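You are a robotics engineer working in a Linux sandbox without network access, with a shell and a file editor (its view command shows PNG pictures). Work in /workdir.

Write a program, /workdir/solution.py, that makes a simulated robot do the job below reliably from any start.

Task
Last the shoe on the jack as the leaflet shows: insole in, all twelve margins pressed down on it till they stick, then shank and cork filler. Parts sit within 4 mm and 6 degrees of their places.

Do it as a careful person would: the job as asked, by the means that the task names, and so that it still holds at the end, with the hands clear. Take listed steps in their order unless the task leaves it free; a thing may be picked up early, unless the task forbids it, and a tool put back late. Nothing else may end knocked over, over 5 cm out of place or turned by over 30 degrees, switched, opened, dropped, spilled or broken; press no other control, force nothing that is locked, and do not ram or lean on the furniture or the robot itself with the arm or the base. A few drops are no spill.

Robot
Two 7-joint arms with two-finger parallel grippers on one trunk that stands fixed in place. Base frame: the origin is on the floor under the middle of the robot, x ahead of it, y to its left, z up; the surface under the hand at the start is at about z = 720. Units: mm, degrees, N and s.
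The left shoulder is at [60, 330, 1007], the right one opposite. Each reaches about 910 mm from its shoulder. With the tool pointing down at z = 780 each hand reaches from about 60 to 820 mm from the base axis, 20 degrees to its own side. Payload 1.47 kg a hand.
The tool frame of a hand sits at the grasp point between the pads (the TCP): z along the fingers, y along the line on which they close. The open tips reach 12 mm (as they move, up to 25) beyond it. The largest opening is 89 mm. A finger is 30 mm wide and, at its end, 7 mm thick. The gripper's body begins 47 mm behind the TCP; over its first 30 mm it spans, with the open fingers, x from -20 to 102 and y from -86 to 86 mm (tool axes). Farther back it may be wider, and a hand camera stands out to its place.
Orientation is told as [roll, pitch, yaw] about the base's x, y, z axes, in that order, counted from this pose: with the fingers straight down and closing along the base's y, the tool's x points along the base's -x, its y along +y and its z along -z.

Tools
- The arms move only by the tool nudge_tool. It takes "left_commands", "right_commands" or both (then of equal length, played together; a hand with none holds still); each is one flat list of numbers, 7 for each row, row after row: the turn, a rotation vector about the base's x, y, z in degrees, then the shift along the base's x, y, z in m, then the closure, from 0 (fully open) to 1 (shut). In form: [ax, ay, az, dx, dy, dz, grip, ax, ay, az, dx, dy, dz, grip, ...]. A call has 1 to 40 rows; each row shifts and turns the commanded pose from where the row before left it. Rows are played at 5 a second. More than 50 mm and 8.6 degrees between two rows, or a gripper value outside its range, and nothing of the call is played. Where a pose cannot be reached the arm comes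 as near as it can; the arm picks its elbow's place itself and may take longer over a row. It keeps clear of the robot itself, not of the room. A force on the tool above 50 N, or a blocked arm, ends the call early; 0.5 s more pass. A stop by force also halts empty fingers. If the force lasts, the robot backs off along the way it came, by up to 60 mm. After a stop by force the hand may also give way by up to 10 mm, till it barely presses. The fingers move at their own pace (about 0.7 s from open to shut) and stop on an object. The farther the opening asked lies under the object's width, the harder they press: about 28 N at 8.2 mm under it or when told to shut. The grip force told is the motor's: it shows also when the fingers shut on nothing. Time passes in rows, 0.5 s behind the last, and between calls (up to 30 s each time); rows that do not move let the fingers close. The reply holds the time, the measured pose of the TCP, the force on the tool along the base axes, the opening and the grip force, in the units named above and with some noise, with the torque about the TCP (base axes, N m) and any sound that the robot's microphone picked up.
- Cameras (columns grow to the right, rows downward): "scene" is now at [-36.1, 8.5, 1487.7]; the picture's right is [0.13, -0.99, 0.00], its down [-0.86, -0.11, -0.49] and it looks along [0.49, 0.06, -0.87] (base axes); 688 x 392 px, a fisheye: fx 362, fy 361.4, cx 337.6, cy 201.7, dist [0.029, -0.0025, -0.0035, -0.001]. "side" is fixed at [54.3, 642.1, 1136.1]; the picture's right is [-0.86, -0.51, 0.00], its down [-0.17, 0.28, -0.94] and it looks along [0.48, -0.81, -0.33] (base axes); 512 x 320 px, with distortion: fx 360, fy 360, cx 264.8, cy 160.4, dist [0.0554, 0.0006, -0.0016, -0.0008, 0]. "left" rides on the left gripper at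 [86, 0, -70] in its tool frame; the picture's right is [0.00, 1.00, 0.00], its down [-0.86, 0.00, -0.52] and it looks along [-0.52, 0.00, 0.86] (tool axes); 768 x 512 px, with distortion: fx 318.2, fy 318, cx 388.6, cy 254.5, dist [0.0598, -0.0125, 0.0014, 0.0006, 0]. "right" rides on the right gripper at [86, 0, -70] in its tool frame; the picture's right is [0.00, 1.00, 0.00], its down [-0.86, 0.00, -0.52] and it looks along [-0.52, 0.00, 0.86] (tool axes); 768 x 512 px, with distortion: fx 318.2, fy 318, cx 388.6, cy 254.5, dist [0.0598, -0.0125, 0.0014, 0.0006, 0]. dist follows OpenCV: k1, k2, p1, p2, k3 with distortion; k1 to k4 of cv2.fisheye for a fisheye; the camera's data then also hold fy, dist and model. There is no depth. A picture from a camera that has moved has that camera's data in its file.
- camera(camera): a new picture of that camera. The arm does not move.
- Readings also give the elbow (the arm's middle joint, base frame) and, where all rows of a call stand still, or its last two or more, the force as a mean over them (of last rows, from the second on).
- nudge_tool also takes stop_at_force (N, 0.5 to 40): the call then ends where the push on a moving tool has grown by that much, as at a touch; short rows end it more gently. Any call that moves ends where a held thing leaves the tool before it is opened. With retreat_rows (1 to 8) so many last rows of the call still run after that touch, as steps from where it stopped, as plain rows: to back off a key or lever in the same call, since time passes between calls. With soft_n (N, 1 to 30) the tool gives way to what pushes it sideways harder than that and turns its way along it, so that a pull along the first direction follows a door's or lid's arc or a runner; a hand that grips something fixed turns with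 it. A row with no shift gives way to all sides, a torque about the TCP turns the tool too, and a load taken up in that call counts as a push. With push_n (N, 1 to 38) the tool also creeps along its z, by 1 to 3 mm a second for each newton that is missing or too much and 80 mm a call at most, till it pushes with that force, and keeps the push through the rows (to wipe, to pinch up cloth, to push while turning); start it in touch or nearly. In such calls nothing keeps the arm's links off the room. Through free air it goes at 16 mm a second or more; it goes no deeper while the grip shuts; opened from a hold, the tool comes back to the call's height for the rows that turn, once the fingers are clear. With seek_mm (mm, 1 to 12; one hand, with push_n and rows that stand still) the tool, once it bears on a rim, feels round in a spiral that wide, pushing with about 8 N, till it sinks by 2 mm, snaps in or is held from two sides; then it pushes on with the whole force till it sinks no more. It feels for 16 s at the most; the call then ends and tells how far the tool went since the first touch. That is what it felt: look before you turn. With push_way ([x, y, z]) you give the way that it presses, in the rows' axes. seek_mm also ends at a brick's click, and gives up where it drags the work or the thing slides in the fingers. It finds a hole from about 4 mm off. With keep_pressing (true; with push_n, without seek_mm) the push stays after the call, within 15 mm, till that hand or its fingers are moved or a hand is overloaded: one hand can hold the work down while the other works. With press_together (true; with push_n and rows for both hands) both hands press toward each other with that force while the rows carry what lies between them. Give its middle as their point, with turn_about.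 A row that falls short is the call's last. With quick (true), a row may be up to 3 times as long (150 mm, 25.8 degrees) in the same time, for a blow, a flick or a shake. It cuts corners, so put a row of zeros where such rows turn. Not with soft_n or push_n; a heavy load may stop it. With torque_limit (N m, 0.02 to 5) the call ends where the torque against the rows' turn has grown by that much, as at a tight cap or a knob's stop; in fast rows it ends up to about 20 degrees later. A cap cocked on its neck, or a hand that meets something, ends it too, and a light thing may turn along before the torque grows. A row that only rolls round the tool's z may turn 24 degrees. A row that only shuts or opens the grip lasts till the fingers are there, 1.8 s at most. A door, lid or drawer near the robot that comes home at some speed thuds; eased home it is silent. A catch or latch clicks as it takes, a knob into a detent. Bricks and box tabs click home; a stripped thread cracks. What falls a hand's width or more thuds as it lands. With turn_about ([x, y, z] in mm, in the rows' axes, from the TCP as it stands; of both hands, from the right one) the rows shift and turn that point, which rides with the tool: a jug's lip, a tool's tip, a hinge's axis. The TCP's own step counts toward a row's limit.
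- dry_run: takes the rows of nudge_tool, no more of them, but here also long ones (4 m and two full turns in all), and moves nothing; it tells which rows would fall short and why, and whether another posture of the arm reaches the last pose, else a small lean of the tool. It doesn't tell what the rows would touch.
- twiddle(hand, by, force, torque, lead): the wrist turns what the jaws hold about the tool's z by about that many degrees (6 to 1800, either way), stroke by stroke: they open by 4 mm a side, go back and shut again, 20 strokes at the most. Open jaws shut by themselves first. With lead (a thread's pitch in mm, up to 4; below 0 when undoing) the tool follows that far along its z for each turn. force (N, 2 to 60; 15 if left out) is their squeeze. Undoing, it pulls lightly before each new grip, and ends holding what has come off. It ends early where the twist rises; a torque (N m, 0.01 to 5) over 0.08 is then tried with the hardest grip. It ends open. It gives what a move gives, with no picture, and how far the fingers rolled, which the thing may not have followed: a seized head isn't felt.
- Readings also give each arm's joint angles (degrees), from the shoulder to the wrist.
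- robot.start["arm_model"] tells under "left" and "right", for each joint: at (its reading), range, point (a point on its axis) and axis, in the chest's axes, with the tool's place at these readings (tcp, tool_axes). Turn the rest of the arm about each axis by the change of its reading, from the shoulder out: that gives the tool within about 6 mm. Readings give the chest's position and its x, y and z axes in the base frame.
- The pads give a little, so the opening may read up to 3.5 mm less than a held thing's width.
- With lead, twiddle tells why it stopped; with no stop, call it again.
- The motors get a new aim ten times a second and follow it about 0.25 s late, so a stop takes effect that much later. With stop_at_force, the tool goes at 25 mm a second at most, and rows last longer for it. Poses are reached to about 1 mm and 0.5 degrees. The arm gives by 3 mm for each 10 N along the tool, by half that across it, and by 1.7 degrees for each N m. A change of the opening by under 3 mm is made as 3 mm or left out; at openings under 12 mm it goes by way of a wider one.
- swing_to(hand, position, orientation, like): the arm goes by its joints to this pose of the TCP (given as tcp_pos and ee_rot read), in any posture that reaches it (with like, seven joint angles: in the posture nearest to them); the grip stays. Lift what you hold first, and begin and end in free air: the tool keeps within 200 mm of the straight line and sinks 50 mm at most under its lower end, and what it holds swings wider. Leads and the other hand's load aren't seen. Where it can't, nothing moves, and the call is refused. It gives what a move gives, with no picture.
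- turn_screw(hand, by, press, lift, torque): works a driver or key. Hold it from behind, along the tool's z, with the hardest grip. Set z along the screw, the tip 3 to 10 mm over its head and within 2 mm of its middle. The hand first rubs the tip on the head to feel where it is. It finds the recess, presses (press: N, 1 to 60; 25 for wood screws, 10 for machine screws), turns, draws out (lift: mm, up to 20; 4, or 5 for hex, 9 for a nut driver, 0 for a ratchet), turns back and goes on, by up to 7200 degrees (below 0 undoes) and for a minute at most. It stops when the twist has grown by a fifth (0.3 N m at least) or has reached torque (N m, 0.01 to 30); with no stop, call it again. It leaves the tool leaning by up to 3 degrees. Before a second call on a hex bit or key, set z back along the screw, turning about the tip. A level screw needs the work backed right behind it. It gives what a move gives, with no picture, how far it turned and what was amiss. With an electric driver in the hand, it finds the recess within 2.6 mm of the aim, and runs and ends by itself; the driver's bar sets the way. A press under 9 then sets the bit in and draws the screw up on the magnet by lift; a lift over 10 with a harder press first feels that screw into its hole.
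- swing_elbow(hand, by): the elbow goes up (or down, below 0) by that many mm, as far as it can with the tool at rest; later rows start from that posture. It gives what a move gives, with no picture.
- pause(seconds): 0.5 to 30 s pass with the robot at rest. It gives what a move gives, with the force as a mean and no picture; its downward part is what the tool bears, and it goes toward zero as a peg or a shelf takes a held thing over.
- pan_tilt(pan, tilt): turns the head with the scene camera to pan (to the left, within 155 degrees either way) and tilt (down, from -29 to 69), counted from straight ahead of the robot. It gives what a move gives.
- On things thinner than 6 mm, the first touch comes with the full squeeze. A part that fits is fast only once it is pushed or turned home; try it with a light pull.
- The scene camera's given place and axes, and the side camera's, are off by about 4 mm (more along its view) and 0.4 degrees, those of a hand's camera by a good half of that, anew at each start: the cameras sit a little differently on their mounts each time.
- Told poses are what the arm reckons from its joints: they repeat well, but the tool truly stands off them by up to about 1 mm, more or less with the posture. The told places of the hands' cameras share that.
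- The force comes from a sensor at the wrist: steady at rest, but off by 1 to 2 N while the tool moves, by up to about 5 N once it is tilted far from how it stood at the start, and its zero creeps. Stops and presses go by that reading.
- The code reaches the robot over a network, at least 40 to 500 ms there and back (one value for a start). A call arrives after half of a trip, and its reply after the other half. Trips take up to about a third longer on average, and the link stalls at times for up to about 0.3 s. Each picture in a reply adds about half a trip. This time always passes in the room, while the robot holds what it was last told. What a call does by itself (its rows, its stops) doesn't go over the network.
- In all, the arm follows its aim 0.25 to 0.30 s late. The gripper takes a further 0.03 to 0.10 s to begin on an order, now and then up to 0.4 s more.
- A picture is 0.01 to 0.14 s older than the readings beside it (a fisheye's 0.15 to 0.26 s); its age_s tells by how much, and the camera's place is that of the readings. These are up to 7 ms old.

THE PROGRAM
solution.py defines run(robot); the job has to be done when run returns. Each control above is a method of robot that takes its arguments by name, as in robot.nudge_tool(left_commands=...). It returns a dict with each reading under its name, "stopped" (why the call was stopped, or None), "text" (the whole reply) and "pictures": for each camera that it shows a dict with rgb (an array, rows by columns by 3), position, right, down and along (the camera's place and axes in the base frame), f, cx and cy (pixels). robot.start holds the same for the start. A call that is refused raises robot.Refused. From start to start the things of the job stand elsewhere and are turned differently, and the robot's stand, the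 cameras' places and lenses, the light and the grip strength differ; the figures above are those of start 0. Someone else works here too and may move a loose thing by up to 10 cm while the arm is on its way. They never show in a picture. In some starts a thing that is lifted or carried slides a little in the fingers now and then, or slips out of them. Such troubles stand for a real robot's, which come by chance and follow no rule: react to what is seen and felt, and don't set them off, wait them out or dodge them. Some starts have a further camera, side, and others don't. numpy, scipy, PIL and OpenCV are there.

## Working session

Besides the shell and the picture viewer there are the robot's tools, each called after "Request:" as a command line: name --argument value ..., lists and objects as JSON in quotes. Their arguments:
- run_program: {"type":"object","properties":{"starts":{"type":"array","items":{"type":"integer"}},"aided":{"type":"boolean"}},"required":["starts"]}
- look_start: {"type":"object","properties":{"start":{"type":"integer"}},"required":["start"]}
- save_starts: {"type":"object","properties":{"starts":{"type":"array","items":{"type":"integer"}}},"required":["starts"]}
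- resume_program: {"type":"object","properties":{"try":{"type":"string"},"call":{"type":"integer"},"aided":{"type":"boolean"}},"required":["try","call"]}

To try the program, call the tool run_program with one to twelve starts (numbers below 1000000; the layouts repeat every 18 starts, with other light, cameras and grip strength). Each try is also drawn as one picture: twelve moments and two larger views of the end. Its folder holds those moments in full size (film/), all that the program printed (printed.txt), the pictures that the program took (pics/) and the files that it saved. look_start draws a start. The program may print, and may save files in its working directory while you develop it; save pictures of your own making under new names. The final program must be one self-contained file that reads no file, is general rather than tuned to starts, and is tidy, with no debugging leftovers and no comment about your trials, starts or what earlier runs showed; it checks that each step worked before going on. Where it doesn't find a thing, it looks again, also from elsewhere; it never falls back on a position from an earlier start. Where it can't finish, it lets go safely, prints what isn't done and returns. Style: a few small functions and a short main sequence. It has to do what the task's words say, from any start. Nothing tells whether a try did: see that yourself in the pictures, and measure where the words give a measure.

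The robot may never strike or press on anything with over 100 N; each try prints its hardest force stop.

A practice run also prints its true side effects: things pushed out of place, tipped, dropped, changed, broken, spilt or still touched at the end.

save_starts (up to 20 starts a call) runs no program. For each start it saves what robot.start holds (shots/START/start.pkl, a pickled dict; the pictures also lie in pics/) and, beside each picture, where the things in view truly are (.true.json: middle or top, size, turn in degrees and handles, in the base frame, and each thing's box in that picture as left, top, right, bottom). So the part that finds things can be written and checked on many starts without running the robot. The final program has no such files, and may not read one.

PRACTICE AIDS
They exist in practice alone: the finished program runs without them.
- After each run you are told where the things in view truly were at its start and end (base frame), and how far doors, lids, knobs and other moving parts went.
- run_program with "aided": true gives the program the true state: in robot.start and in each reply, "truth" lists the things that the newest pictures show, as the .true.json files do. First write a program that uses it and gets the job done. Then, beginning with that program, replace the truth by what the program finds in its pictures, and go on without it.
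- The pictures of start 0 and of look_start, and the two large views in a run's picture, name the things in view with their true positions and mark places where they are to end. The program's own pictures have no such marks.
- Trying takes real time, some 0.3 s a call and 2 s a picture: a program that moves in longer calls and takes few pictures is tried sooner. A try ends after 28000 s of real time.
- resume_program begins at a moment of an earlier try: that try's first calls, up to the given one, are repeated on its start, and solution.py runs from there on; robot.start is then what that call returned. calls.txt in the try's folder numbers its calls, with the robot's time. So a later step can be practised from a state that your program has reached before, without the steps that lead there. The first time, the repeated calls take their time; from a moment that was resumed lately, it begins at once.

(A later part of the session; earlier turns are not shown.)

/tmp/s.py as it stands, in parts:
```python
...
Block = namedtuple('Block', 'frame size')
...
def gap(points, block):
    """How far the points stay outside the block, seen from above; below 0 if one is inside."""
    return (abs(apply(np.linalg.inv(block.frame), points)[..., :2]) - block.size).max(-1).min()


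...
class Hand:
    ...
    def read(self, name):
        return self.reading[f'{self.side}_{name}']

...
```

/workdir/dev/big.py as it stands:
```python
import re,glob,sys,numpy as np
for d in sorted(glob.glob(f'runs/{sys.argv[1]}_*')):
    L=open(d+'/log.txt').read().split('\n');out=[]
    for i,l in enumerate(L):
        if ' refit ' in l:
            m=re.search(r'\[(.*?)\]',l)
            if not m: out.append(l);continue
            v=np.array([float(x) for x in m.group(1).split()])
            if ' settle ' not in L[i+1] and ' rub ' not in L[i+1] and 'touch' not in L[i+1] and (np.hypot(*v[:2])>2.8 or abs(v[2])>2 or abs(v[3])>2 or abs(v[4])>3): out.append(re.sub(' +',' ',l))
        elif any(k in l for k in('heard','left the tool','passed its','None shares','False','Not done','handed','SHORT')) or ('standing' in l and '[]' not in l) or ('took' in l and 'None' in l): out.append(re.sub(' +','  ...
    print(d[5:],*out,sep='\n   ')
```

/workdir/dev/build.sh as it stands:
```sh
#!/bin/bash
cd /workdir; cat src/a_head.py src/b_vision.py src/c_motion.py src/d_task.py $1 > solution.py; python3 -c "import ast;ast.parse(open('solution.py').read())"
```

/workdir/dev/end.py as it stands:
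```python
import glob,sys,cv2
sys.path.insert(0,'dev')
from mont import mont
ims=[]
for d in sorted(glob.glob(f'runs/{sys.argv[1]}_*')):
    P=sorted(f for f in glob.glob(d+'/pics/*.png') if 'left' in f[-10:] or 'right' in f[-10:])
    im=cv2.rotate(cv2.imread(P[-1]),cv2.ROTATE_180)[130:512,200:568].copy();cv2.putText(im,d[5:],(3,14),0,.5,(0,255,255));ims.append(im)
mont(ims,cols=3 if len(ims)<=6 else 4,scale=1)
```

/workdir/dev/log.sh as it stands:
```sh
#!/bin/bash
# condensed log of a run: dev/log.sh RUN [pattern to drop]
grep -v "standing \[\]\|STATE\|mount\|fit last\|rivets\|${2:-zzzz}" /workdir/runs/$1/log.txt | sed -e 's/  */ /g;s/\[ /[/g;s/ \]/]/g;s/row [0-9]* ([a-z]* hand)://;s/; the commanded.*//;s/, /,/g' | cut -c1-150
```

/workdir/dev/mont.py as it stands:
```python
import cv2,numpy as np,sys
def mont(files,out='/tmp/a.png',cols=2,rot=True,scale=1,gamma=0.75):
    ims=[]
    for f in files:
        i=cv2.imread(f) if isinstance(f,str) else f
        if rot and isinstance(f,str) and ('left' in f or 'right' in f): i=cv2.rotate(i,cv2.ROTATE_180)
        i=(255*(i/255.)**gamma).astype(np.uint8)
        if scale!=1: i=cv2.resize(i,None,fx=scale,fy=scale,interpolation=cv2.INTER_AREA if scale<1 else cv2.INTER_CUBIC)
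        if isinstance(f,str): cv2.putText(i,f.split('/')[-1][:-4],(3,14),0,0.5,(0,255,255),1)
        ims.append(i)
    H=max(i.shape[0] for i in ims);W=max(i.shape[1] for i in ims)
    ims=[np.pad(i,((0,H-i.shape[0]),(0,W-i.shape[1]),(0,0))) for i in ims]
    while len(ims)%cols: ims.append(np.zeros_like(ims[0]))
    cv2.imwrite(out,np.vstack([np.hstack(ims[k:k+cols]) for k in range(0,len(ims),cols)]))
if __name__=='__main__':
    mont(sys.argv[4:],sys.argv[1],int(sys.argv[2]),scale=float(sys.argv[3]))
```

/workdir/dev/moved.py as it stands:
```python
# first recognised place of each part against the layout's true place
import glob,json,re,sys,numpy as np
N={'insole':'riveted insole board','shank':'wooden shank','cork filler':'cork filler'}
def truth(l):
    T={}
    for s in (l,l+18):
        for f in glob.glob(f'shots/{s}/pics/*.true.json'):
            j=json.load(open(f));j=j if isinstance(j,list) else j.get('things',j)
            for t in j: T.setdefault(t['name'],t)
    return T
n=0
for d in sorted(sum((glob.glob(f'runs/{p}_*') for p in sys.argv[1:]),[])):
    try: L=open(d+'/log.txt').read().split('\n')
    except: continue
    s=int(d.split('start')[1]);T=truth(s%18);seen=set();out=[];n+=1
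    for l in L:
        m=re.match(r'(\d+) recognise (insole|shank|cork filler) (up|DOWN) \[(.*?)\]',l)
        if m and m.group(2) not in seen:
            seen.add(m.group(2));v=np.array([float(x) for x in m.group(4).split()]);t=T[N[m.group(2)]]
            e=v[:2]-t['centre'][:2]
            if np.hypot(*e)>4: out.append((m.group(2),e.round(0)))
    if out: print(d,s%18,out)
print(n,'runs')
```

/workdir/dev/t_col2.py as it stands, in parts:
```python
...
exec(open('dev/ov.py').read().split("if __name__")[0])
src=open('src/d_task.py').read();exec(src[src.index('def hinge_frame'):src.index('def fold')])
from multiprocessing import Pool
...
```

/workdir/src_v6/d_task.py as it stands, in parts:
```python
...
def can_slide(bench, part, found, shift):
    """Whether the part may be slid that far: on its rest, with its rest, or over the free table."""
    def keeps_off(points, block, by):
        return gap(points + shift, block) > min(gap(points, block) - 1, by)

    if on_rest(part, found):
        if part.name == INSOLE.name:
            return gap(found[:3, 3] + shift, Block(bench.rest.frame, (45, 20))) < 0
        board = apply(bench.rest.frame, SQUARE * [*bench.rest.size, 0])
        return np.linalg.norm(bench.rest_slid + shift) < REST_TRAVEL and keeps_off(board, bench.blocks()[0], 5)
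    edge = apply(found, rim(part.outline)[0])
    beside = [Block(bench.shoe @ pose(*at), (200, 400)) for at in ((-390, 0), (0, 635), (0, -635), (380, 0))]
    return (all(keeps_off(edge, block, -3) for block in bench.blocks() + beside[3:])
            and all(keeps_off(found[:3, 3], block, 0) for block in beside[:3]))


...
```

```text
truly, at the end (base frame, mm): riveted insole board middle [412.0, 26.0, 838.0], turned 0.0 degrees; wooden shank middle [375.0, 24.0, 839.0], turned -1.0 degrees; cork filler middle [484.0, 24.0, 839.0], turned -1.0 degrees; insole rest middle [348.0, 202.0, 735.0], turned -26.0 degrees; jack shoe inner quarter margin middle [328.0, 46.0, 839.0], turned to 0.5 degrees (shut 0.0, open 102.0); jack shoe inner heel corner margin middle [291.0, 43.0, 839.0], turned to 0.5 degrees (shut 0.0, open 102.0); jack shoe inner waist margin middle [394.0, 43.0, 839.0], turned to 0.5 degrees (shut 0.0, open 102.0); jack shoe inner ball margin middle [465.0, 57.0, 839.0], turned to 0.5 degrees (shut 0.0, open 102.0); jack shoe heel back margin middle [280.0, 25.0, 839.0], turned to 0.5 degrees (shut 0.0, open 102.0); filler rest middle [402.0, -119.0, 735.0], turned -30.0 degrees; jack shoe outer heel corner margin middle [291.0, 7.0, 839.0], turned to 0.5 degrees (shut 0.0, open 102.0); jack shoe outer quarter margin middle [329.0, 1.0, 839.0], turned to 0.5 degrees (shut 0.0, open 102.0); jack shoe outer waist margin middle [394.0, -2.0, 839.0], turned to 0.6 degrees (shut 0.0, open 102.0); jack shoe inner toe margin middle [520.0, 52.0, 839.0], turned to 0.5 degrees (shut 0.0, open 102.0); jack shoe outer ball margin middle [464.0, -10.0, 839.0], turned to 0.5 degrees (shut 0.0, open 102.0); lasted black shoe middle [515.0, 640.0, 786.0], turned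 -90.0 degrees
truly, parts that move: jack shoe inner ball margin turns from 0 (shut) to 102 (open) degrees: 102 at the start, -0 to 102 on the way, 0.5 at the end; jack shoe inner waist margin turns from 0 (shut) to 102 (open) degrees: 102 at the start, -0 to 118.6 on the way, 0.5 at the end; jack shoe outer ball margin turns from 0 (shut) to 102 (open) degrees: 102 at the start, -0 to 102 on the way, 0.5 at the end; jack shoe outer waist margin turns from 0 (shut) to 102 (open) degrees: 102 at the start, -0 to 116 on the way, 0.6 at the end; jack shoe inner toe margin turns from 0 (shut) to 102 (open) degrees: 102 at the start, -0 to 102 on the way, 0.5 at the end; jack shoe inner quarter margin turns from 0 (shut) to 102 (open) degrees: 102 at the start, -0 to 102 on the way, 0.5 at the end; jack shoe outer toe margin turns from 0 (shut) to 102 (open) degrees: 102 at the start, -0 to 102 on the way, 0.5 at the end; jack shoe outer quarter margin turns from 0 (shut) to 102 (open) degrees: 102 at the start, -0 to 102 on the way, 0.5 at the end
[]
```

```bash
cd /workdir; python3 dev/big.py 042| awk '/^0/{h=$0;next}{if(h){print h;h=""};print}'; python3 dev/moved.py 042; bash dev/log.sh 042_start50014 | tail -42; python3 dev/end.py 042
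```

```text
042_start50008
    247 SHORT ['row 2 (row 2: the arm is stretched; short by 4.0 mm and 0.0 degrees)']
042_start50013
    83 SHORT ['row 4 (row 4: the arm is stretched; short by 4.0 mm and 3.0 degrees)']
    221 SHORT ['row 1 (row 1: the arm is stretched; short by 6.0 mm and 0.0 degrees)']
042_start50015
   48 refit insole [-0.1 -0.4 -2.5 -0.4 2.8 0.4]
   176 refit shank [ 0.2 -0.1 -2.5 -0. -0.1 0.6]
runs/042_start50009 5 [('cork filler', array([ -7., -19.]))]
runs/042_start50015 11 [('cork filler', array([ 0., -6.]))]
12 runs
191 refit cork filler [0.8 -0.2 -0.7 -0.3 -0.6 2.2]
196 fit cork filler [532.6 -173.3 771.3 -19.1 -1.4 0.4] share 0.85 
196 refit cork filler [-0.4 -0.2 -0.2 -0. -1.6 -0.4]
198 fit cork filler [532.7 -172.6 911.9 -19.4 -1.3 0.1] share 0.86 
198 refit cork filler [0. -0.1 -0.2 -0.2 0.2 0.2]
198 took cork filler w 47.3 [6.3 -0.8 -12.3 -2.9 -1.4 0.3]
201 fit cork filler [534.9 25.3 891.3 0.4 -0.2 -0.3] share 0.90 
201 refit cork filler [0.1 0.1 -0.2 0.1 -0.1 -0.3]
203 fit cork filler [534.6 25.3 856.5 -0.2 -0. -0.] share 0.96 
203 refit cork filler [-0.3 -0.1 0.1 -0. -0. -0.2]
 204 t 313.4 right [528.5,26.3,863.4] [0.2,1.4,2.6] F [0.5,0.8,0.6] w 47.3  touch 
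206 put cork filler True place [534.5 25.1 841.4 0. 0. 0.]
 209 t 323.8 right [534.8,24.9,866.9] [0.3,-0.2,2.6] F [0.2,0.2,0.6] w 0.0  touch 
 210 t 326.4 right [534.9,24.9,866.8] [0.4,-0.1,2.7] F [-1.1,-0.8,3.7] w 0.0 
211 rub [534.5 25.1 866.4 2.6 0. 0.] 4 None
214 fit cork filler [533.7 26.4 841.6 0.2 0.1 3.4] share 0.98 
214 refit cork filler [-0.7 1.3 0.2 0.1 0.1 3.4]
 217 t 336.7 right [534.0,27.1,866.9] [0.0,0.3,2.6] F [0.2,0.4,0.9] w 0.0  touch 
 218 t 339.3 right [534.0,27.1,866.8] [0.0,0.3,2.7] F [-0.2,0.0,2.7] w 0.0 
 219 t 340.8 right [534.2,25.7,866.6] [0.1,0.3,2.6] F [-0.6,1.3,2.6] w 0.0 
220 rub [533.7 26.4 866.6 2.6 0. 0.] 2.5 [0.9 -1.6 -0. -0.1 0. 0.]
223 fit cork filler [533.7 26.3 841.9 0.1 -0.1 3.5] share 0.98 
223 refit cork filler [-0.8 1.2 0.5 0.1 -0.1 3.5]
 226 t 351.8 right [533.5,25.9,866.8] [-0.1,0.1,2.5] F [0.4,0.2,0.8] w 0.0  touch 
 227 t 354.4 right [533.6,26.0,866.7] [0.0,0.1,2.5] F [0.1,0.0,2.9] w 0.0 
 228 t 356.3 right [535.5,23.5,866.7] [-0.2,-0.5,2.5] F [-0.6,1.4,2.9] w 0.0 
229 rub [533.7 26.3 866.9 2.6 0. 0.] 2.5 [1.8 -2.7 -0. -0.1 0. 0.]
232 fit cork filler [533.9 26.3 841.6 0.2 -0.1 3.3] share 0.98 
232 refit cork filler [-0.6 1.2 0.2 0.2 -0.1 3.3]
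 235 t 367.4 right [534.0,26.0,866.6] [0.0,0.1,2.4] F [0.3,0.2,0.8] w 0.0  touch 
 236 t 370.0 right [534.2,26.0,866.5] [0.0,0.1,2.4] F [0.0,-0.1,2.6] w 0.0 
 237 t 371.9 right [535.3,22.6,866.5] [0.1,0.1,2.4] F [-0.2,1.6,2.5] w 0.0 
238 rub [533.9 26.3 866.6 2.6 0. 0.] 2.5 [1.7 -3.4 -0. -0.2 0. 0.]
241 fit cork filler [533.7 26.2 841.7 0.2 -0.6 2.6] share 0.98 
241 refit cork filler [-0.8 1.1 0.3 0.2 -0.6 2.6]
 244 t 382.8 right [533.8,26.6,866.9] [0.0,-0.1,2.6] F [0.2,0.2,0.8] w 0.0  touch 
 245 t 385.4 right [534.0,26.8,866.8] [0.1,-0.1,2.6] F [0.2,0.3,2.7] w 0.0 
 246 t 387.2 right [535.6,23.4,866.5] [0.1,0.0,2.6] F [-1.0,1.4,3.0] w 0.0 
247 rub [533.7 26.2 866.7 2.6 0. 0.] 2.5 [2.2 -3.2 -0. -0.2 0. 0.]
250 fit cork filler [534. 26. 841.6 0.2 -0.3 2.9] share 0.98 
250 refit cork filler [-0.4 0.9 0.2 0.2 -0.3 2.9]
250 settle cork filler True
```

View /tmp/a.png

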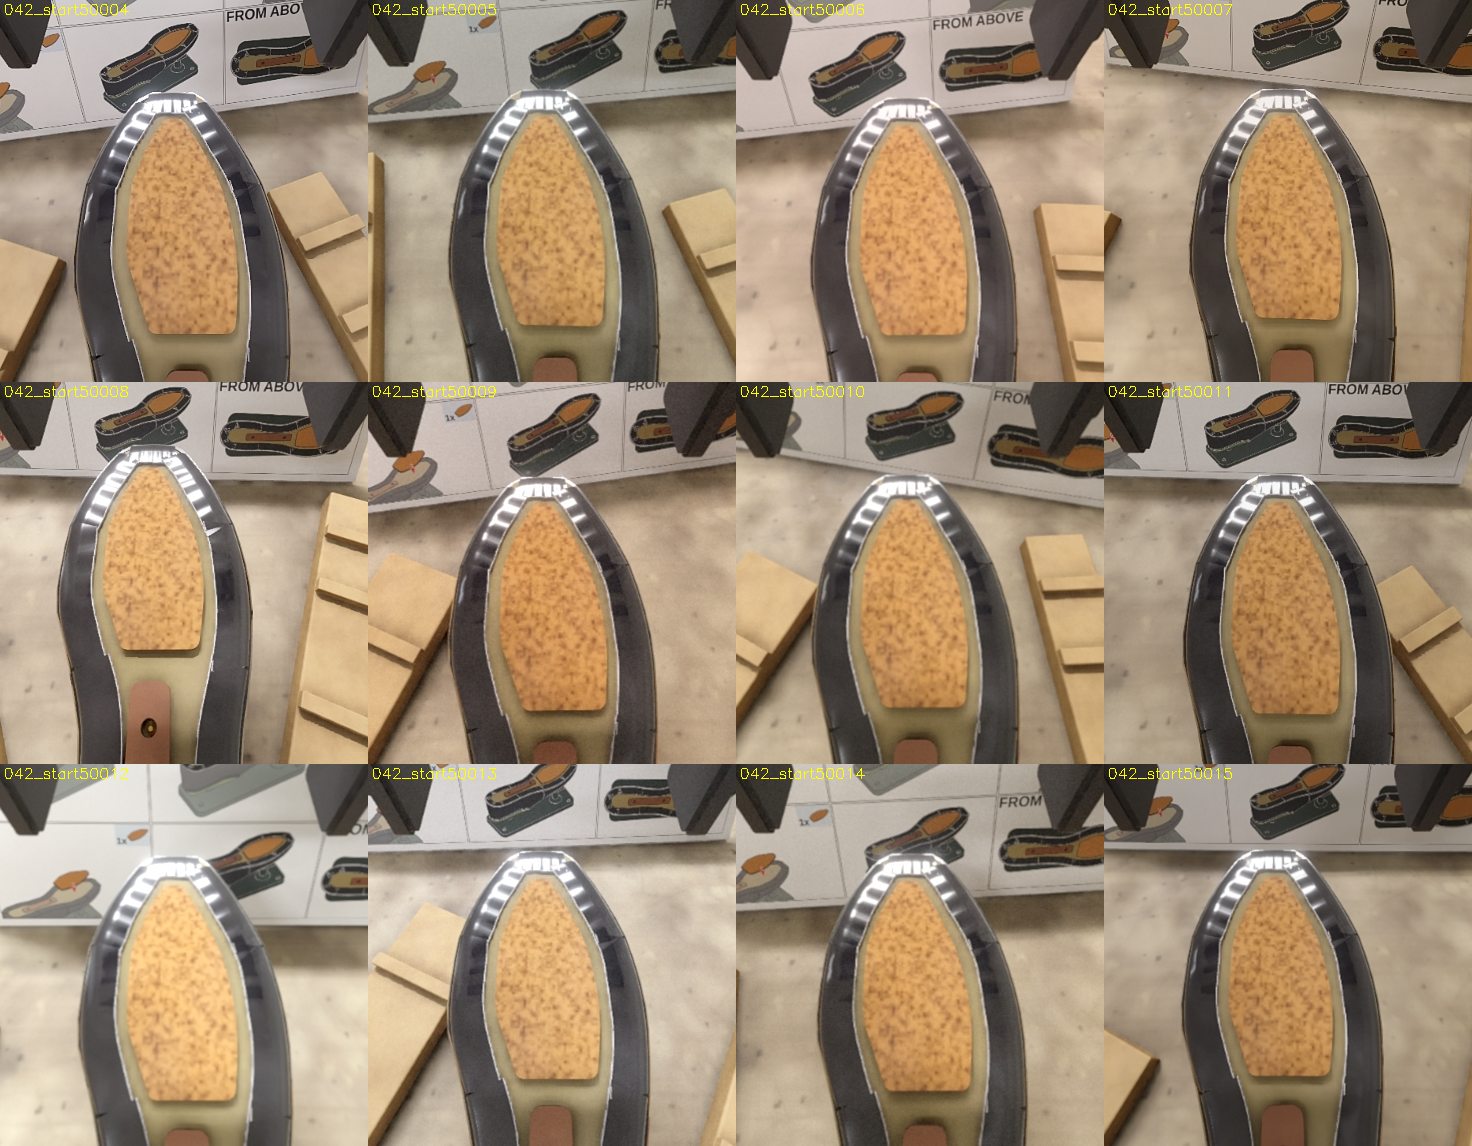

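```bash
cd /workdir; cat dev/bdrop.sh dev/drop.py; bash dev/bdrop.sh 3
```

```text
#!/bin/bash
cd /workdir; (cat dev/hook.py; echo SEED=${1:-0}; cat dev/drop.py) > /tmp/h.py; bash dev/build.sh /tmp/h.py

# ---- simulated drops: the fingers are opened somewhere between the lift and the place
_put0=put;_rng=[None];_left={'insole':1,'shank':1,'cork filler':1}
def put(hand,part,held,place):
    if _rng[0] is None: _rng[0]=np.random.default_rng(int(abs(sum(hand.robot.start['left_joint angles']))*10)+SEED)
    if _left[part.name]>0 and hand.frame()[2,3]<930:
        _left[part.name]-=1
        over=raised(hand.shoe@place@np.linalg.inv(held),50+37*(part is INSOLE))
        A,B,C=(hand.coordinates(f) for f in(hand.taken_from,hand.frame(),over));l1=np.linalg.norm((B-A)[:3]);l2=np.linalg.norm((C-B)[:3]);s=_rng[0].uniform(0.3*l1,l1+l2)
        if s<l1: hand.move(pose(*A+(B-A)*s/l1),step=25)
        else: hand.move(pose(*B+(C-B)*(s-l1)/l2),step=25)
        at=_par(relative(hand.frame()@held,hand.shoe))[:3]
        hand.grip(hand.opening+22);hand.move(rest=5);hand.let_go()
        print(_S['n'],'DROP',part.name,'at',at)
        return False
    return _put0(hand,part,held,place)
```

Request:
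run_program --starts '[2,6,9,12]' --aided true

```text
start 2: the program ran to its end; ended at 482 s after 297 calls; force stops 0; side effects: none; picture: runs/043_start2/film.png
truly, at the start (base frame, mm): riveted insole board middle [376.0, 118.0, 754.0], turned 16.0 degrees; wooden shank middle [309.0, -188.0, 752.0], turned 0.0 degrees; cork filler middle [456.0, -189.0, 752.0], turned 0.0 degrees; jack shoe outer waist margin middle [393.0, -115.0, 847.0], turned to 102.0 degrees (shut 0.0, open 102.0); jack shoe inner waist margin middle [393.0, -42.0, 848.0], turned to 102.0 degrees (shut 0.0, open 102.0); jack shoe outer ball margin middle [464.0, -124.0, 848.0], turned to 102.0 degrees (shut 0.0, open 102.0); jack shoe outer quarter margin middle [329.0, -111.0, 846.0], turned to 102.0 degrees (shut 0.0, open 102.0); jack shoe inner ball margin middle [462.0, -28.0, 849.0], turned to 102.0 degrees (shut 0.0, open 102.0); jack shoe inner quarter margin middle [329.0, -41.0, 847.0], turned to 102.0 degrees (shut 0.0, open 102.0); jack shoe outer heel corner margin middle [284.0, -105.0, 847.0], turned to 102.0 degrees (shut 0.0, open 102.0); jack shoe inner heel corner margin middle [284.0, -44.0, 847.0], turned to 102.0 degrees (shut 0.0, open 102.0); jack shoe inner toe margin middle [525.0, -36.0, 847.0], turned to 102.0 degrees (shut 0.0, open 102.0); jack shoe outer toe margin middle [525.0, -108.0, 847.0], turned to 102.0 degrees (shut 0.0, open 102.0); jack shoe heel back margin middle [266.0, -75.0, 847.0], turned to 102.0 degrees (shut 0.0, open 102.0); jack shoe toe tip margin middle [558.0, -72.0, 846.0], turned to 102.0 degrees (shut 0.0, open 102.0); filler rest middle [389.0, -188.0, 735.0], turned 0.0 degrees
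truly, at the end (base frame, mm): riveted insole board middle [412.0, -75.0, 838.0], turned -1.0 degrees; wooden shank middle [376.0, -77.0, 839.0], turned -1.0 degrees; cork filler middle [483.0, -74.0, 840.0], turned 0.0 degrees; jack shoe outer quarter margin middle [329.0, -98.0, 839.0], turned to 0.5 degrees (shut 0.0, open 102.0); jack shoe outer waist margin middle [394.0, -102.0, 839.0], turned to 0.5 degrees (shut 0.0, open 102.0); jack shoe outer heel corner margin middle [291.0, -93.0, 839.0], turned to 0.5 degrees (shut 0.0, open 102.0); jack shoe outer ball margin middle [464.0, -109.0, 839.0], turned to 0.5 degrees (shut 0.0, open 102.0); jack shoe heel back margin middle [280.0, -75.0, 839.0], turned to 0.5 degrees (shut 0.0, open 102.0); filler rest middle [391.0, -200.0, 735.0], turned 1.0 degrees; jack shoe inner heel corner margin middle [291.0, -57.0, 839.0], turned to 0.5 degrees (shut 0.0, open 102.0); jack shoe inner quarter margin middle [328.0, -54.0, 839.0], turned to 0.5 degrees (shut 0.0, open 102.0); jack shoe inner waist margin middle [394.0, -57.0, 839.0], turned to 0.5 degrees (shut 0.0, open 102.0); lasted black shoe middle [515.0, 540.0, 786.0], turned -90.0 degrees; jack shoe outer toe margin middle [520.0, -97.0, 839.0], turned to 0.5 degrees (shut 0.0, open 102.0); jack shoe inner ball margin middle [465.0, -43.0, 839.0], turned to 0.5 degrees (shut 0.0, open 102.0); insole rest middle [375.0, 119.0, 735.0], turned 15.0 degrees
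truly, parts that move: jack shoe outer waist margin turns from 0 (shut) to 102 (open) degrees: 102 at the start, -0 to 118.5 on the way, 0.5 at the end; jack shoe inner waist margin turns from 0 (shut) to 102 (open) degrees: 102 at the start, -0 to 112.5 on the way, 0.5 at the end; jack shoe outer ball margin turns from 0 (shut) to 102 (open) degrees: 102 at the start, -0 to 102 on the way, 0.5 at the end; jack shoe outer quarter margin turns from 0 (shut) to 102 (open) degrees: 102 at the start, -0 to 102 on the way, 0.5 at the end; jack shoe inner ball margin turns from 0 (shut) to 102 (open) degrees: 102 at the start, -0 to 102 on the way, 0.5 at the end; jack shoe inner quarter margin turns from 0 (shut) to 102 (open) degrees: 102 at the start, -0 to 102 on the way, 0.5 at the end; jack shoe outer heel corner margin turns from 0 (shut) to 102 (open) degrees: 102 at the start, -0 to 102 on the way, 0.5 at the end; jack shoe inner heel corner margin turns from 0 (shut) to 102 (open) degrees: 102 at the start, -0 to 102 on the way, 0.5 at the end
[]

start 6: the program ran to its end; ended at 561 s after 361 calls; force stops 0; side effects: none; picture: runs/043_start6/film.png
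truly, at the start (base frame, mm): riveted insole board middle [417.0, 139.0, 754.0], turned -27.0 degrees; wooden shank middle [350.0, -152.0, 752.0], turned 4.0 degrees; cork filler middle [496.0, -141.0, 752.0], turned 4.0 degrees; jack shoe inner ball margin middle [462.0, 22.0, 849.0], turned to 102.0 degrees (shut 0.0, open 102.0); jack shoe inner waist margin middle [393.0, 8.0, 848.0], turned to 102.0 degrees (shut 0.0, open 102.0); jack shoe inner toe margin middle [525.0, 14.0, 847.0], turned to 102.0 degrees (shut 0.0, open 102.0); jack shoe inner quarter margin middle [329.0, 9.0, 847.0], turned to 102.0 degrees (shut 0.0, open 102.0); jack shoe toe tip margin middle [558.0, -22.0, 846.0], turned to 102.0 degrees (shut 0.0, open 102.0); jack shoe outer ball margin middle [464.0, -74.0, 848.0], turned to 102.0 degrees (shut 0.0, open 102.0); jack shoe outer waist margin middle [393.0, -65.0, 847.0], turned to 102.0 degrees (shut 0.0, open 102.0); jack shoe outer toe margin middle [525.0, -58.0, 847.0], turned to 102.0 degrees (shut 0.0, open 102.0); jack shoe inner heel corner margin middle [284.0, 6.0, 847.0], turned to 102.0 degrees (shut 0.0, open 102.0); jack shoe outer quarter margin middle [328.0, -61.0, 846.0], turned to 102.0 degrees (shut 0.0, open 102.0); jack shoe heel back margin middle [266.0, -25.0, 847.0], turned to 102.0 degrees (shut 0.0, open 102.0); jack shoe outer heel corner margin middle [284.0, -55.0, 847.0], turned to 102.0 degrees (shut 0.0, open 102.0); insole rest middle [418.0, 139.0, 735.0], turned -27.0 degrees
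truly, at the end (base frame, mm): riveted insole board middle [413.0, -26.0, 838.0], turned 0.0 degrees; wooden shank middle [376.0, -28.0, 839.0], turned 0.0 degrees; cork filler middle [485.0, -28.0, 840.0], turned 1.0 degrees; jack shoe outer quarter margin middle [329.0, -48.0, 839.0], turned to 0.5 degrees (shut 0.0, open 102.0); jack shoe outer waist margin middle [394.0, -52.0, 839.0], turned to 0.5 degrees (shut 0.0, open 102.0); jack shoe outer heel corner margin middle [291.0, -43.0, 839.0], turned to 0.5 degrees (shut 0.0, open 102.0); jack shoe outer ball margin middle [464.0, -59.0, 839.0], turned to 0.5 degrees (shut 0.0, open 102.0); filler rest middle [431.0, -152.0, 735.0], turned 3.0 degrees; jack shoe heel back margin middle [280.0, -25.0, 839.0], turned to 0.5 degrees (shut 0.0, open 102.0); insole rest middle [418.0, 139.0, 735.0], turned -27.0 degrees; lasted black shoe middle [515.0, 590.0, 786.0], turned -90.0 degrees; jack shoe inner heel corner margin middle [291.0, -7.0, 839.0], turned to 0.5 degrees (shut 0.0, open 102.0); jack shoe inner quarter margin middle [328.0, -4.0, 839.0], turned to 0.5 degrees (shut 0.0, open 102.0); jack shoe inner waist margin middle [394.0, -7.0, 839.0], turned to 0.5 degrees (shut 0.0, open 102.0); jack shoe outer toe margin middle [520.0, -47.0, 839.0], turned to 0.5 degrees (shut 0.0, open 102.0); jack shoe inner ball margin middle [465.0, 7.0, 839.0], turned to 0.5 degrees (shut 0.0, open 102.0)
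truly, parts that move: jack shoe inner ball margin turns from 0 (shut) to 102 (open) degrees: 102 at the start, -0 to 102.2 on the way, 0.5 at the end; jack shoe inner waist margin turns from 0 (shut) to 102 (open) degrees: 102 at the start, -0 to 102 on the way, 0.5 at the end; jack shoe inner toe margin turns from 0 (shut) to 102 (open) degrees: 102 at the start, -0 to 102 on the way, 0.5 at the end; jack shoe inner quarter margin turns from 0 (shut) to 102 (open) degrees: 102 at the start, -0 to 104.1 on the way, 0.5 at the end; jack shoe toe tip margin turns from 0 (shut) to 102 (open) degrees: 102 at the start, -0 to 102 on the way, 0.5 at the end; jack shoe outer ball margin turns from 0 (shut) to 102 (open) degrees: 102 at the start, -0 to 102 on the way, 0.5 at the end; jack shoe outer waist margin turns from 0 (shut) to 102 (open) degrees: 102 at the start, -0 to 102 on the way, 0.5 at the end; jack shoe outer toe margin turns from 0 (shut) to 102 (open) degrees: 102 at the start, -0 to 102 on the way, 0.5 at the end
[]

start 9: the program ran to its end; ended at 442 s after 290 calls; force stops 0; side effects: none; picture: runs/043_start9/film.png
truly, at the start (base frame, mm): riveted insole board middle [591.0, 155.0, 754.0], turned -25.0 degrees; wooden shank middle [511.0, -79.0, 752.0], turned -33.0 degrees; cork filler middle [635.0, -160.0, 752.0], turned -33.0 degrees; jack shoe inner quarter margin middle [479.0, 60.0, 847.0], turned to 102.0 degrees (shut 0.0, open 102.0); jack shoe inner heel corner margin middle [434.0, 56.0, 847.0], turned to 102.0 degrees (shut 0.0, open 102.0); jack shoe inner waist margin middle [543.0, 58.0, 848.0], turned to 102.0 degrees (shut 0.0, open 102.0); jack shoe heel back margin middle [416.0, 25.0, 847.0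], turned to 102.0 degrees (shut 0.0, open 102.0); jack shoe inner ball margin middle [612.0, 72.0, 849.0], turned to 102.0 degrees (shut 0.0, open 102.0); jack shoe outer heel corner margin middle [434.0, -5.0, 847.0], turned to 102.0 degrees (shut 0.0, open 102.0); jack shoe outer quarter margin middle [478.0, -11.0, 846.0], turned to 102.0 degrees (shut 0.0, open 102.0); jack shoe outer waist margin middle [543.0, -15.0, 847.0], turned to 102.0 degrees (shut 0.0, open 102.0); jack shoe inner toe margin middle [675.0, 64.0, 847.0], turned to 102.0 degrees (shut 0.0, open 102.0); jack shoe outer ball margin middle [614.0, -24.0, 848.0], turned to 102.0 degrees (shut 0.0, open 102.0); insole rest middle [591.0, 156.0, 735.0], turned -25.0 degrees; jack shoe outer toe margin middle [675.0, -8.0, 847.0], turned to 102.0 degrees (shut 0.0, open 102.0); jack shoe toe tip margin middle [708.0, 28.0, 846.0], turned to 102.0 degrees (shut 0.0, open 102.0)
truly, at the end (base frame, mm): riveted insole board middle [563.0, 25.0, 838.0], turned 0.0 degrees; wooden shank middle [527.0, 22.0, 839.0], turned -1.0 degrees; cork filler middle [634.0, 24.0, 839.0], turned 1.0 degrees; jack shoe inner heel corner margin middle [441.0, 43.0, 839.0], turned to 0.5 degrees (shut 0.0, open 102.0); jack shoe inner quarter margin middle [478.0, 46.0, 839.0], turned to 0.5 degrees (shut 0.0, open 102.0); jack shoe heel back margin middle [430.0, 25.0, 839.0], turned to 0.5 degrees (shut 0.0, open 102.0); jack shoe outer heel corner margin middle [441.0, 7.0, 839.0], turned to 0.5 degrees (shut 0.0, open 102.0); jack shoe inner waist margin middle [544.0, 43.0, 839.0], turned to 0.5 degrees (shut 0.0, open 102.0); jack shoe outer quarter margin middle [479.0, 2.0, 839.0], turned to 0.5 degrees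 (shut 0.0, open 102.0)
truly, parts that move: jack shoe inner quarter margin turns from 0 (shut) to 102 (open) degrees: 102 at the start, -0 to 102 on the way, 0.5 at the end; jack shoe inner heel corner margin turns from 0 (shut) to 102 (open) degrees: 102 at the start, -0 to 102 on the way, 0.5 at the end; jack shoe inner waist margin turns from 0 (shut) to 102 (open) degrees: 102 at the start, -0 to 113.9 on the way, 0.5 at the end; jack shoe heel back margin turns from 0 (shut) to 102 (open) degrees: 102 at the start, -0 to 102 on the way, 0.5 at the end; jack shoe inner ball margin turns from 0 (shut) to 102 (open) degrees: 102 at the start, -0 to 102 on the way, 0.5 at the end; jack shoe outer heel corner margin turns from 0 (shut) to 102 (open) degrees: 102 at the start, -0 to 102 on the way, 0.5 at the end; jack shoe outer quarter margin turns from 0 (shut) to 102 (open) degrees: 102 at the start, -0 to 102 on the way, 0.5 at the end; jack shoe outer waist margin turns from 0 (shut) to 102 (open) degrees: 102 at the start, -0 to 116.7 on the way, 0.5 at the end
[]

start 12: the program ran to its end; ended at 125 s after 81 calls; force stops 0; side effects: none; picture: runs/043_start12/film.png
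truly, at the start (base frame, mm): riveted insole board middle [586.0, 17.0, 754.0], turned -38.0 degrees; wooden shank middle [361.0, -118.0, 752.0], turned -22.0 degrees; cork filler middle [497.0, -174.0, 752.0], turned -22.0 degrees; jack shoe inner heel corner margin middle [488.0, 15.0, 847.0], turned to 102.0 degrees (shut 0.0, open 102.0); jack shoe heel back margin middle [453.0, 6.0, 847.0], turned to 102.0 degrees (shut 0.0, open 102.0); jack shoe outer heel corner margin middle [445.0, -28.0, 847.0], turned to 102.0 degrees (shut 0.0, open 102.0); jack shoe inner quarter margin middle [522.0, -14.0, 847.0], turned to 102.0 degrees (shut 0.0, open 102.0); jack shoe outer quarter margin middle [472.0, -63.0, 846.0], turned to 102.0 degrees (shut 0.0, open 102.0); jack shoe inner waist margin middle [566.0, -61.0, 848.0], turned to 102.0 degrees (shut 0.0, open 102.0); jack shoe outer waist margin middle [515.0, -111.0, 847.0], turned to 102.0 degrees (shut 0.0, open 102.0); jack shoe inner ball margin middle [625.0, -99.0, 849.0], turned to 102.0 degrees (shut 0.0, open 102.0); insole rest middle [586.0, 18.0, 735.0], turned -38.0 degrees; jack shoe outer ball margin middle [559.0, -168.0, 848.0], turned to 102.0 degrees (shut 0.0, open 102.0); jack shoe outer toe margin middle [613.0, -201.0, 847.0], turned to 102.0 degrees (shut 0.0, open 102.0); filler rest middle [435.0, -148.0, 735.0], turned -22.0 degrees; jack shoe inner toe margin middle [664.0, -149.0, 847.0], turned to 102.0 degrees (shut 0.0, open 102.0)
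truly, at the end (base frame, mm): riveted insole board middle [610.0, -1.0, 749.0], turned -35.0 degrees; wooden shank middle [361.0, -118.0, 752.0], turned -22.0 degrees; cork filler middle [497.0, -174.0, 752.0], turned -22.0 degrees; jack shoe outer ball margin middle [559.0, -168.0, 848.0], turned to 102.0 degrees (shut 0.0, open 102.0); jack shoe outer waist margin middle [515.0, -111.0, 847.0], turned to 102.0 degrees (shut 0.0, open 102.0); jack shoe outer toe margin middle [613.0, -201.0, 847.0], turned to 102.0 degrees (shut 0.0, open 102.0); jack shoe outer quarter margin middle [472.0, -63.0, 846.0], turned to 102.0 degrees (shut 0.0, open 102.0); filler rest middle [435.0, -148.0, 735.0], turned -22.0 degrees; jack shoe outer heel corner margin middle [445.0, -28.0, 847.0], turned to 102.0 degrees (shut 0.0, open 102.0); jack shoe toe tip margin middle [662.0, -198.0, 846.0], turned to 102.0 degrees (shut 0.0, open 102.0); jack shoe heel back margin middle [453.0, 6.0, 847.0], turned to 102.0 degrees (shut 0.0, open 102.0); jack shoe inner heel corner margin middle [488.0, 15.0, 847.0], turned to 104.5 degrees (shut 0.0, open 102.0); jack shoe inner waist margin middle [566.0, -61.0, 848.0], turned to 102.0 degrees (shut 0.0, open 102.0); jack shoe inner ball margin middle [625.0, -99.0, 849.0], turned to 102.5 degrees (shut 0.0, open 102.0); jack shoe inner quarter margin middle [522.0, -14.0, 847.0], turned to 102.0 degrees (shut 0.0, open 102.0); jack shoe inner toe margin middle [665.0, -149.0, 847.0], turned to 103.0 degrees (shut 0.0, open 102.0)
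truly, parts that move: jack shoe inner heel corner margin turns from 0 (shut) to 102 (open) degrees: 102 at the start, 102 to 104.5 on the way, 104.5 at the end; jack shoe heel back margin turns from 0 (shut) to 102 (open) degrees: 102 at the start, 102 to 102 on the way, 102 at the end; jack shoe outer heel corner margin turns from 0 (shut) to 102 (open) degrees: 102 at the start, 102 to 102 on the way, 102 at the end; jack shoe inner quarter margin turns from 0 (shut) to 102 (open) degrees: 102 at the start, 102 to 102 on the way, 102 at the end; jack shoe outer quarter margin turns from 0 (shut) to 102 (open) degrees: 102 at the start, 102 to 102 on the way, 102 at the end; jack shoe inner waist margin turns from 0 (shut) to 102 (open) degrees: 102 at the start, 102 to 102 on the way, 102 at the end; jack shoe outer waist margin turns from 0 (shut) to 102 (open) degrees: 102 at the start, 102 to 102 on the way, 102 at the end; jack shoe inner ball margin turns from 0 (shut) to 102 (open) degrees: 102 at the start, 102 to 102.5 on the way, 102.5 at the end
['Not done: insole, margins, shank, cork filler (the gripper finds no way to the insole)\n']
```

```bash
cd /workdir; bash dev/log.sh 043_start12 "fit " | tail -40; for s in 2 6 9; do grep -h "DROP\|END\|handed" runs/043_start$s/log.txt; done; ls runs/043_start12/pics | tail -5
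```

```text
35 recognise insole up [584.3 17.8 754.8 -38. 0.1 0.3] shares 1.00 0.53 2 true [586.0,17.0,754.0] yaw -38.0 tilt 0
36 plan left -110 0 shift None at [-62. 101.4 7.1] clear 13.5 
46 took insole w 60.5 [109.3 2.9 -10.6 1.7 0. -1.3]
51 DROP insole at [-28.1 50.5 86.9]
57 recognise insole DOWN [578.4 -26.3 751.3 -36.6 -0.1 20.6] shares 0.39 0.83 18 true [580.0,-27.0,748.0] yaw -37.0 tilt 160
63 recognise insole DOWN [578. -27.1 752.5 -36.5 -0.2 20.4] shares 0.42 0.84 18 true [580.0,-27.0,748.0] yaw -37.0 tilt 160
65 plan NONE [-34.6 65.2 -81.5 8.6 -0.2 20.4]
 69 t 107.4 left [584.5,17.7,771.0] [0.2,-0.2,-20.0] F [0.0,0.4,0.4] w 0.0  touch 
 70 t 110.0 left [584.9,17.1,770.9] [0.0,-0.5,-20.0] F [-1.5,1.1,7.2] w 0.0 
 71 t 114.0 left [615.7,45.9,770.5] [-0.2,-0.5,-20.2] F [-2.2,-2.2,8.0] w 0.0 
72 rub [584.3 17.8 765. -20. 0. 0.] 8 [31.2 31. 0. 0. 0. 0.]
78 recognise insole DOWN [608.6 -0.9 754.6 -34.6 0.2 0.1] shares 0.37 0.98 2 true [610.0,-1.0,749.0] yaw -35.0 tilt 180
80 plan NONE [-31.6 105.5 -79.4 10.5 0.2 0.1]
Not done: insole,margins,shank,cork filler (the gripper finds no way to the insole)
END t124 r(-30.3,105.9 z749 y10 t180) w(-86.7,-150.5 z752 y23 t0) c(-60.7,-96.0 z752 y23 t0) up ['outer quarter','outer waist','outer heel corner','ou
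50 DROP insole at [-35.4 191.5  -6.7]
189 DROP shank at [-91.9 -96.4  73.6]
261 DROP cork filler at [  47.7 -123.5   60.3]
END t480 r(-0.5,0.0 z838 y-1 t0) w(0.5,0.4 z839 y-1 t0) c(-2.3,1.3 z840 y0 t4) up []
50 DROP insole at [  4.8 110.9  82.9]
78 handed insole w 60.5 [68.2  3.8 -8.7  2.9  0.1 -0. ]
196 DROP shank at [-38.8 -11.   58.4]
268 DROP cork filler at [73.3 -5.2 58.7]
END t560 r(0.5,-1.0 z838 y0 t0) w(0.5,-0.6 z839 y0 t0) c(-0.3,-2.7 z840 y1 t3) up []
50 DROP insole at [ 26.8 128.8  45.4]
195 DROP shank at [ -48.5 -102.2   63.1]
253 DROP cork filler at [  73.5 -183.1   57.2]
END t441 r(0.6,0.0 z838 y0 t0) w(1.6,-0.6 z839 y-1 t0) c(-1.2,-0.7 z839 y1 t0) up []
090_left.png
093_left.json
093_left.png
097_scene.json
097_scene.png
```

```bash
cd /workdir; python3 - <<'EOF'
p='src/d_task.py';s=open(p).read()
old="""            return gap(found[:3, 3] + shift, Block(bench.rest.frame, (45, 20))) < 0
"""
new="""            middle = Block(bench.rest.frame, (45, 20))
            return gap(found[:3, 3] + shift, middle) <= max(gap(found[:3, 3], middle), 0)
"""
assert old in s;open(p,'w').write(s.replace(old,new))
EOF
bash dev/bdrop.sh 3
```

```text
(no output)
```

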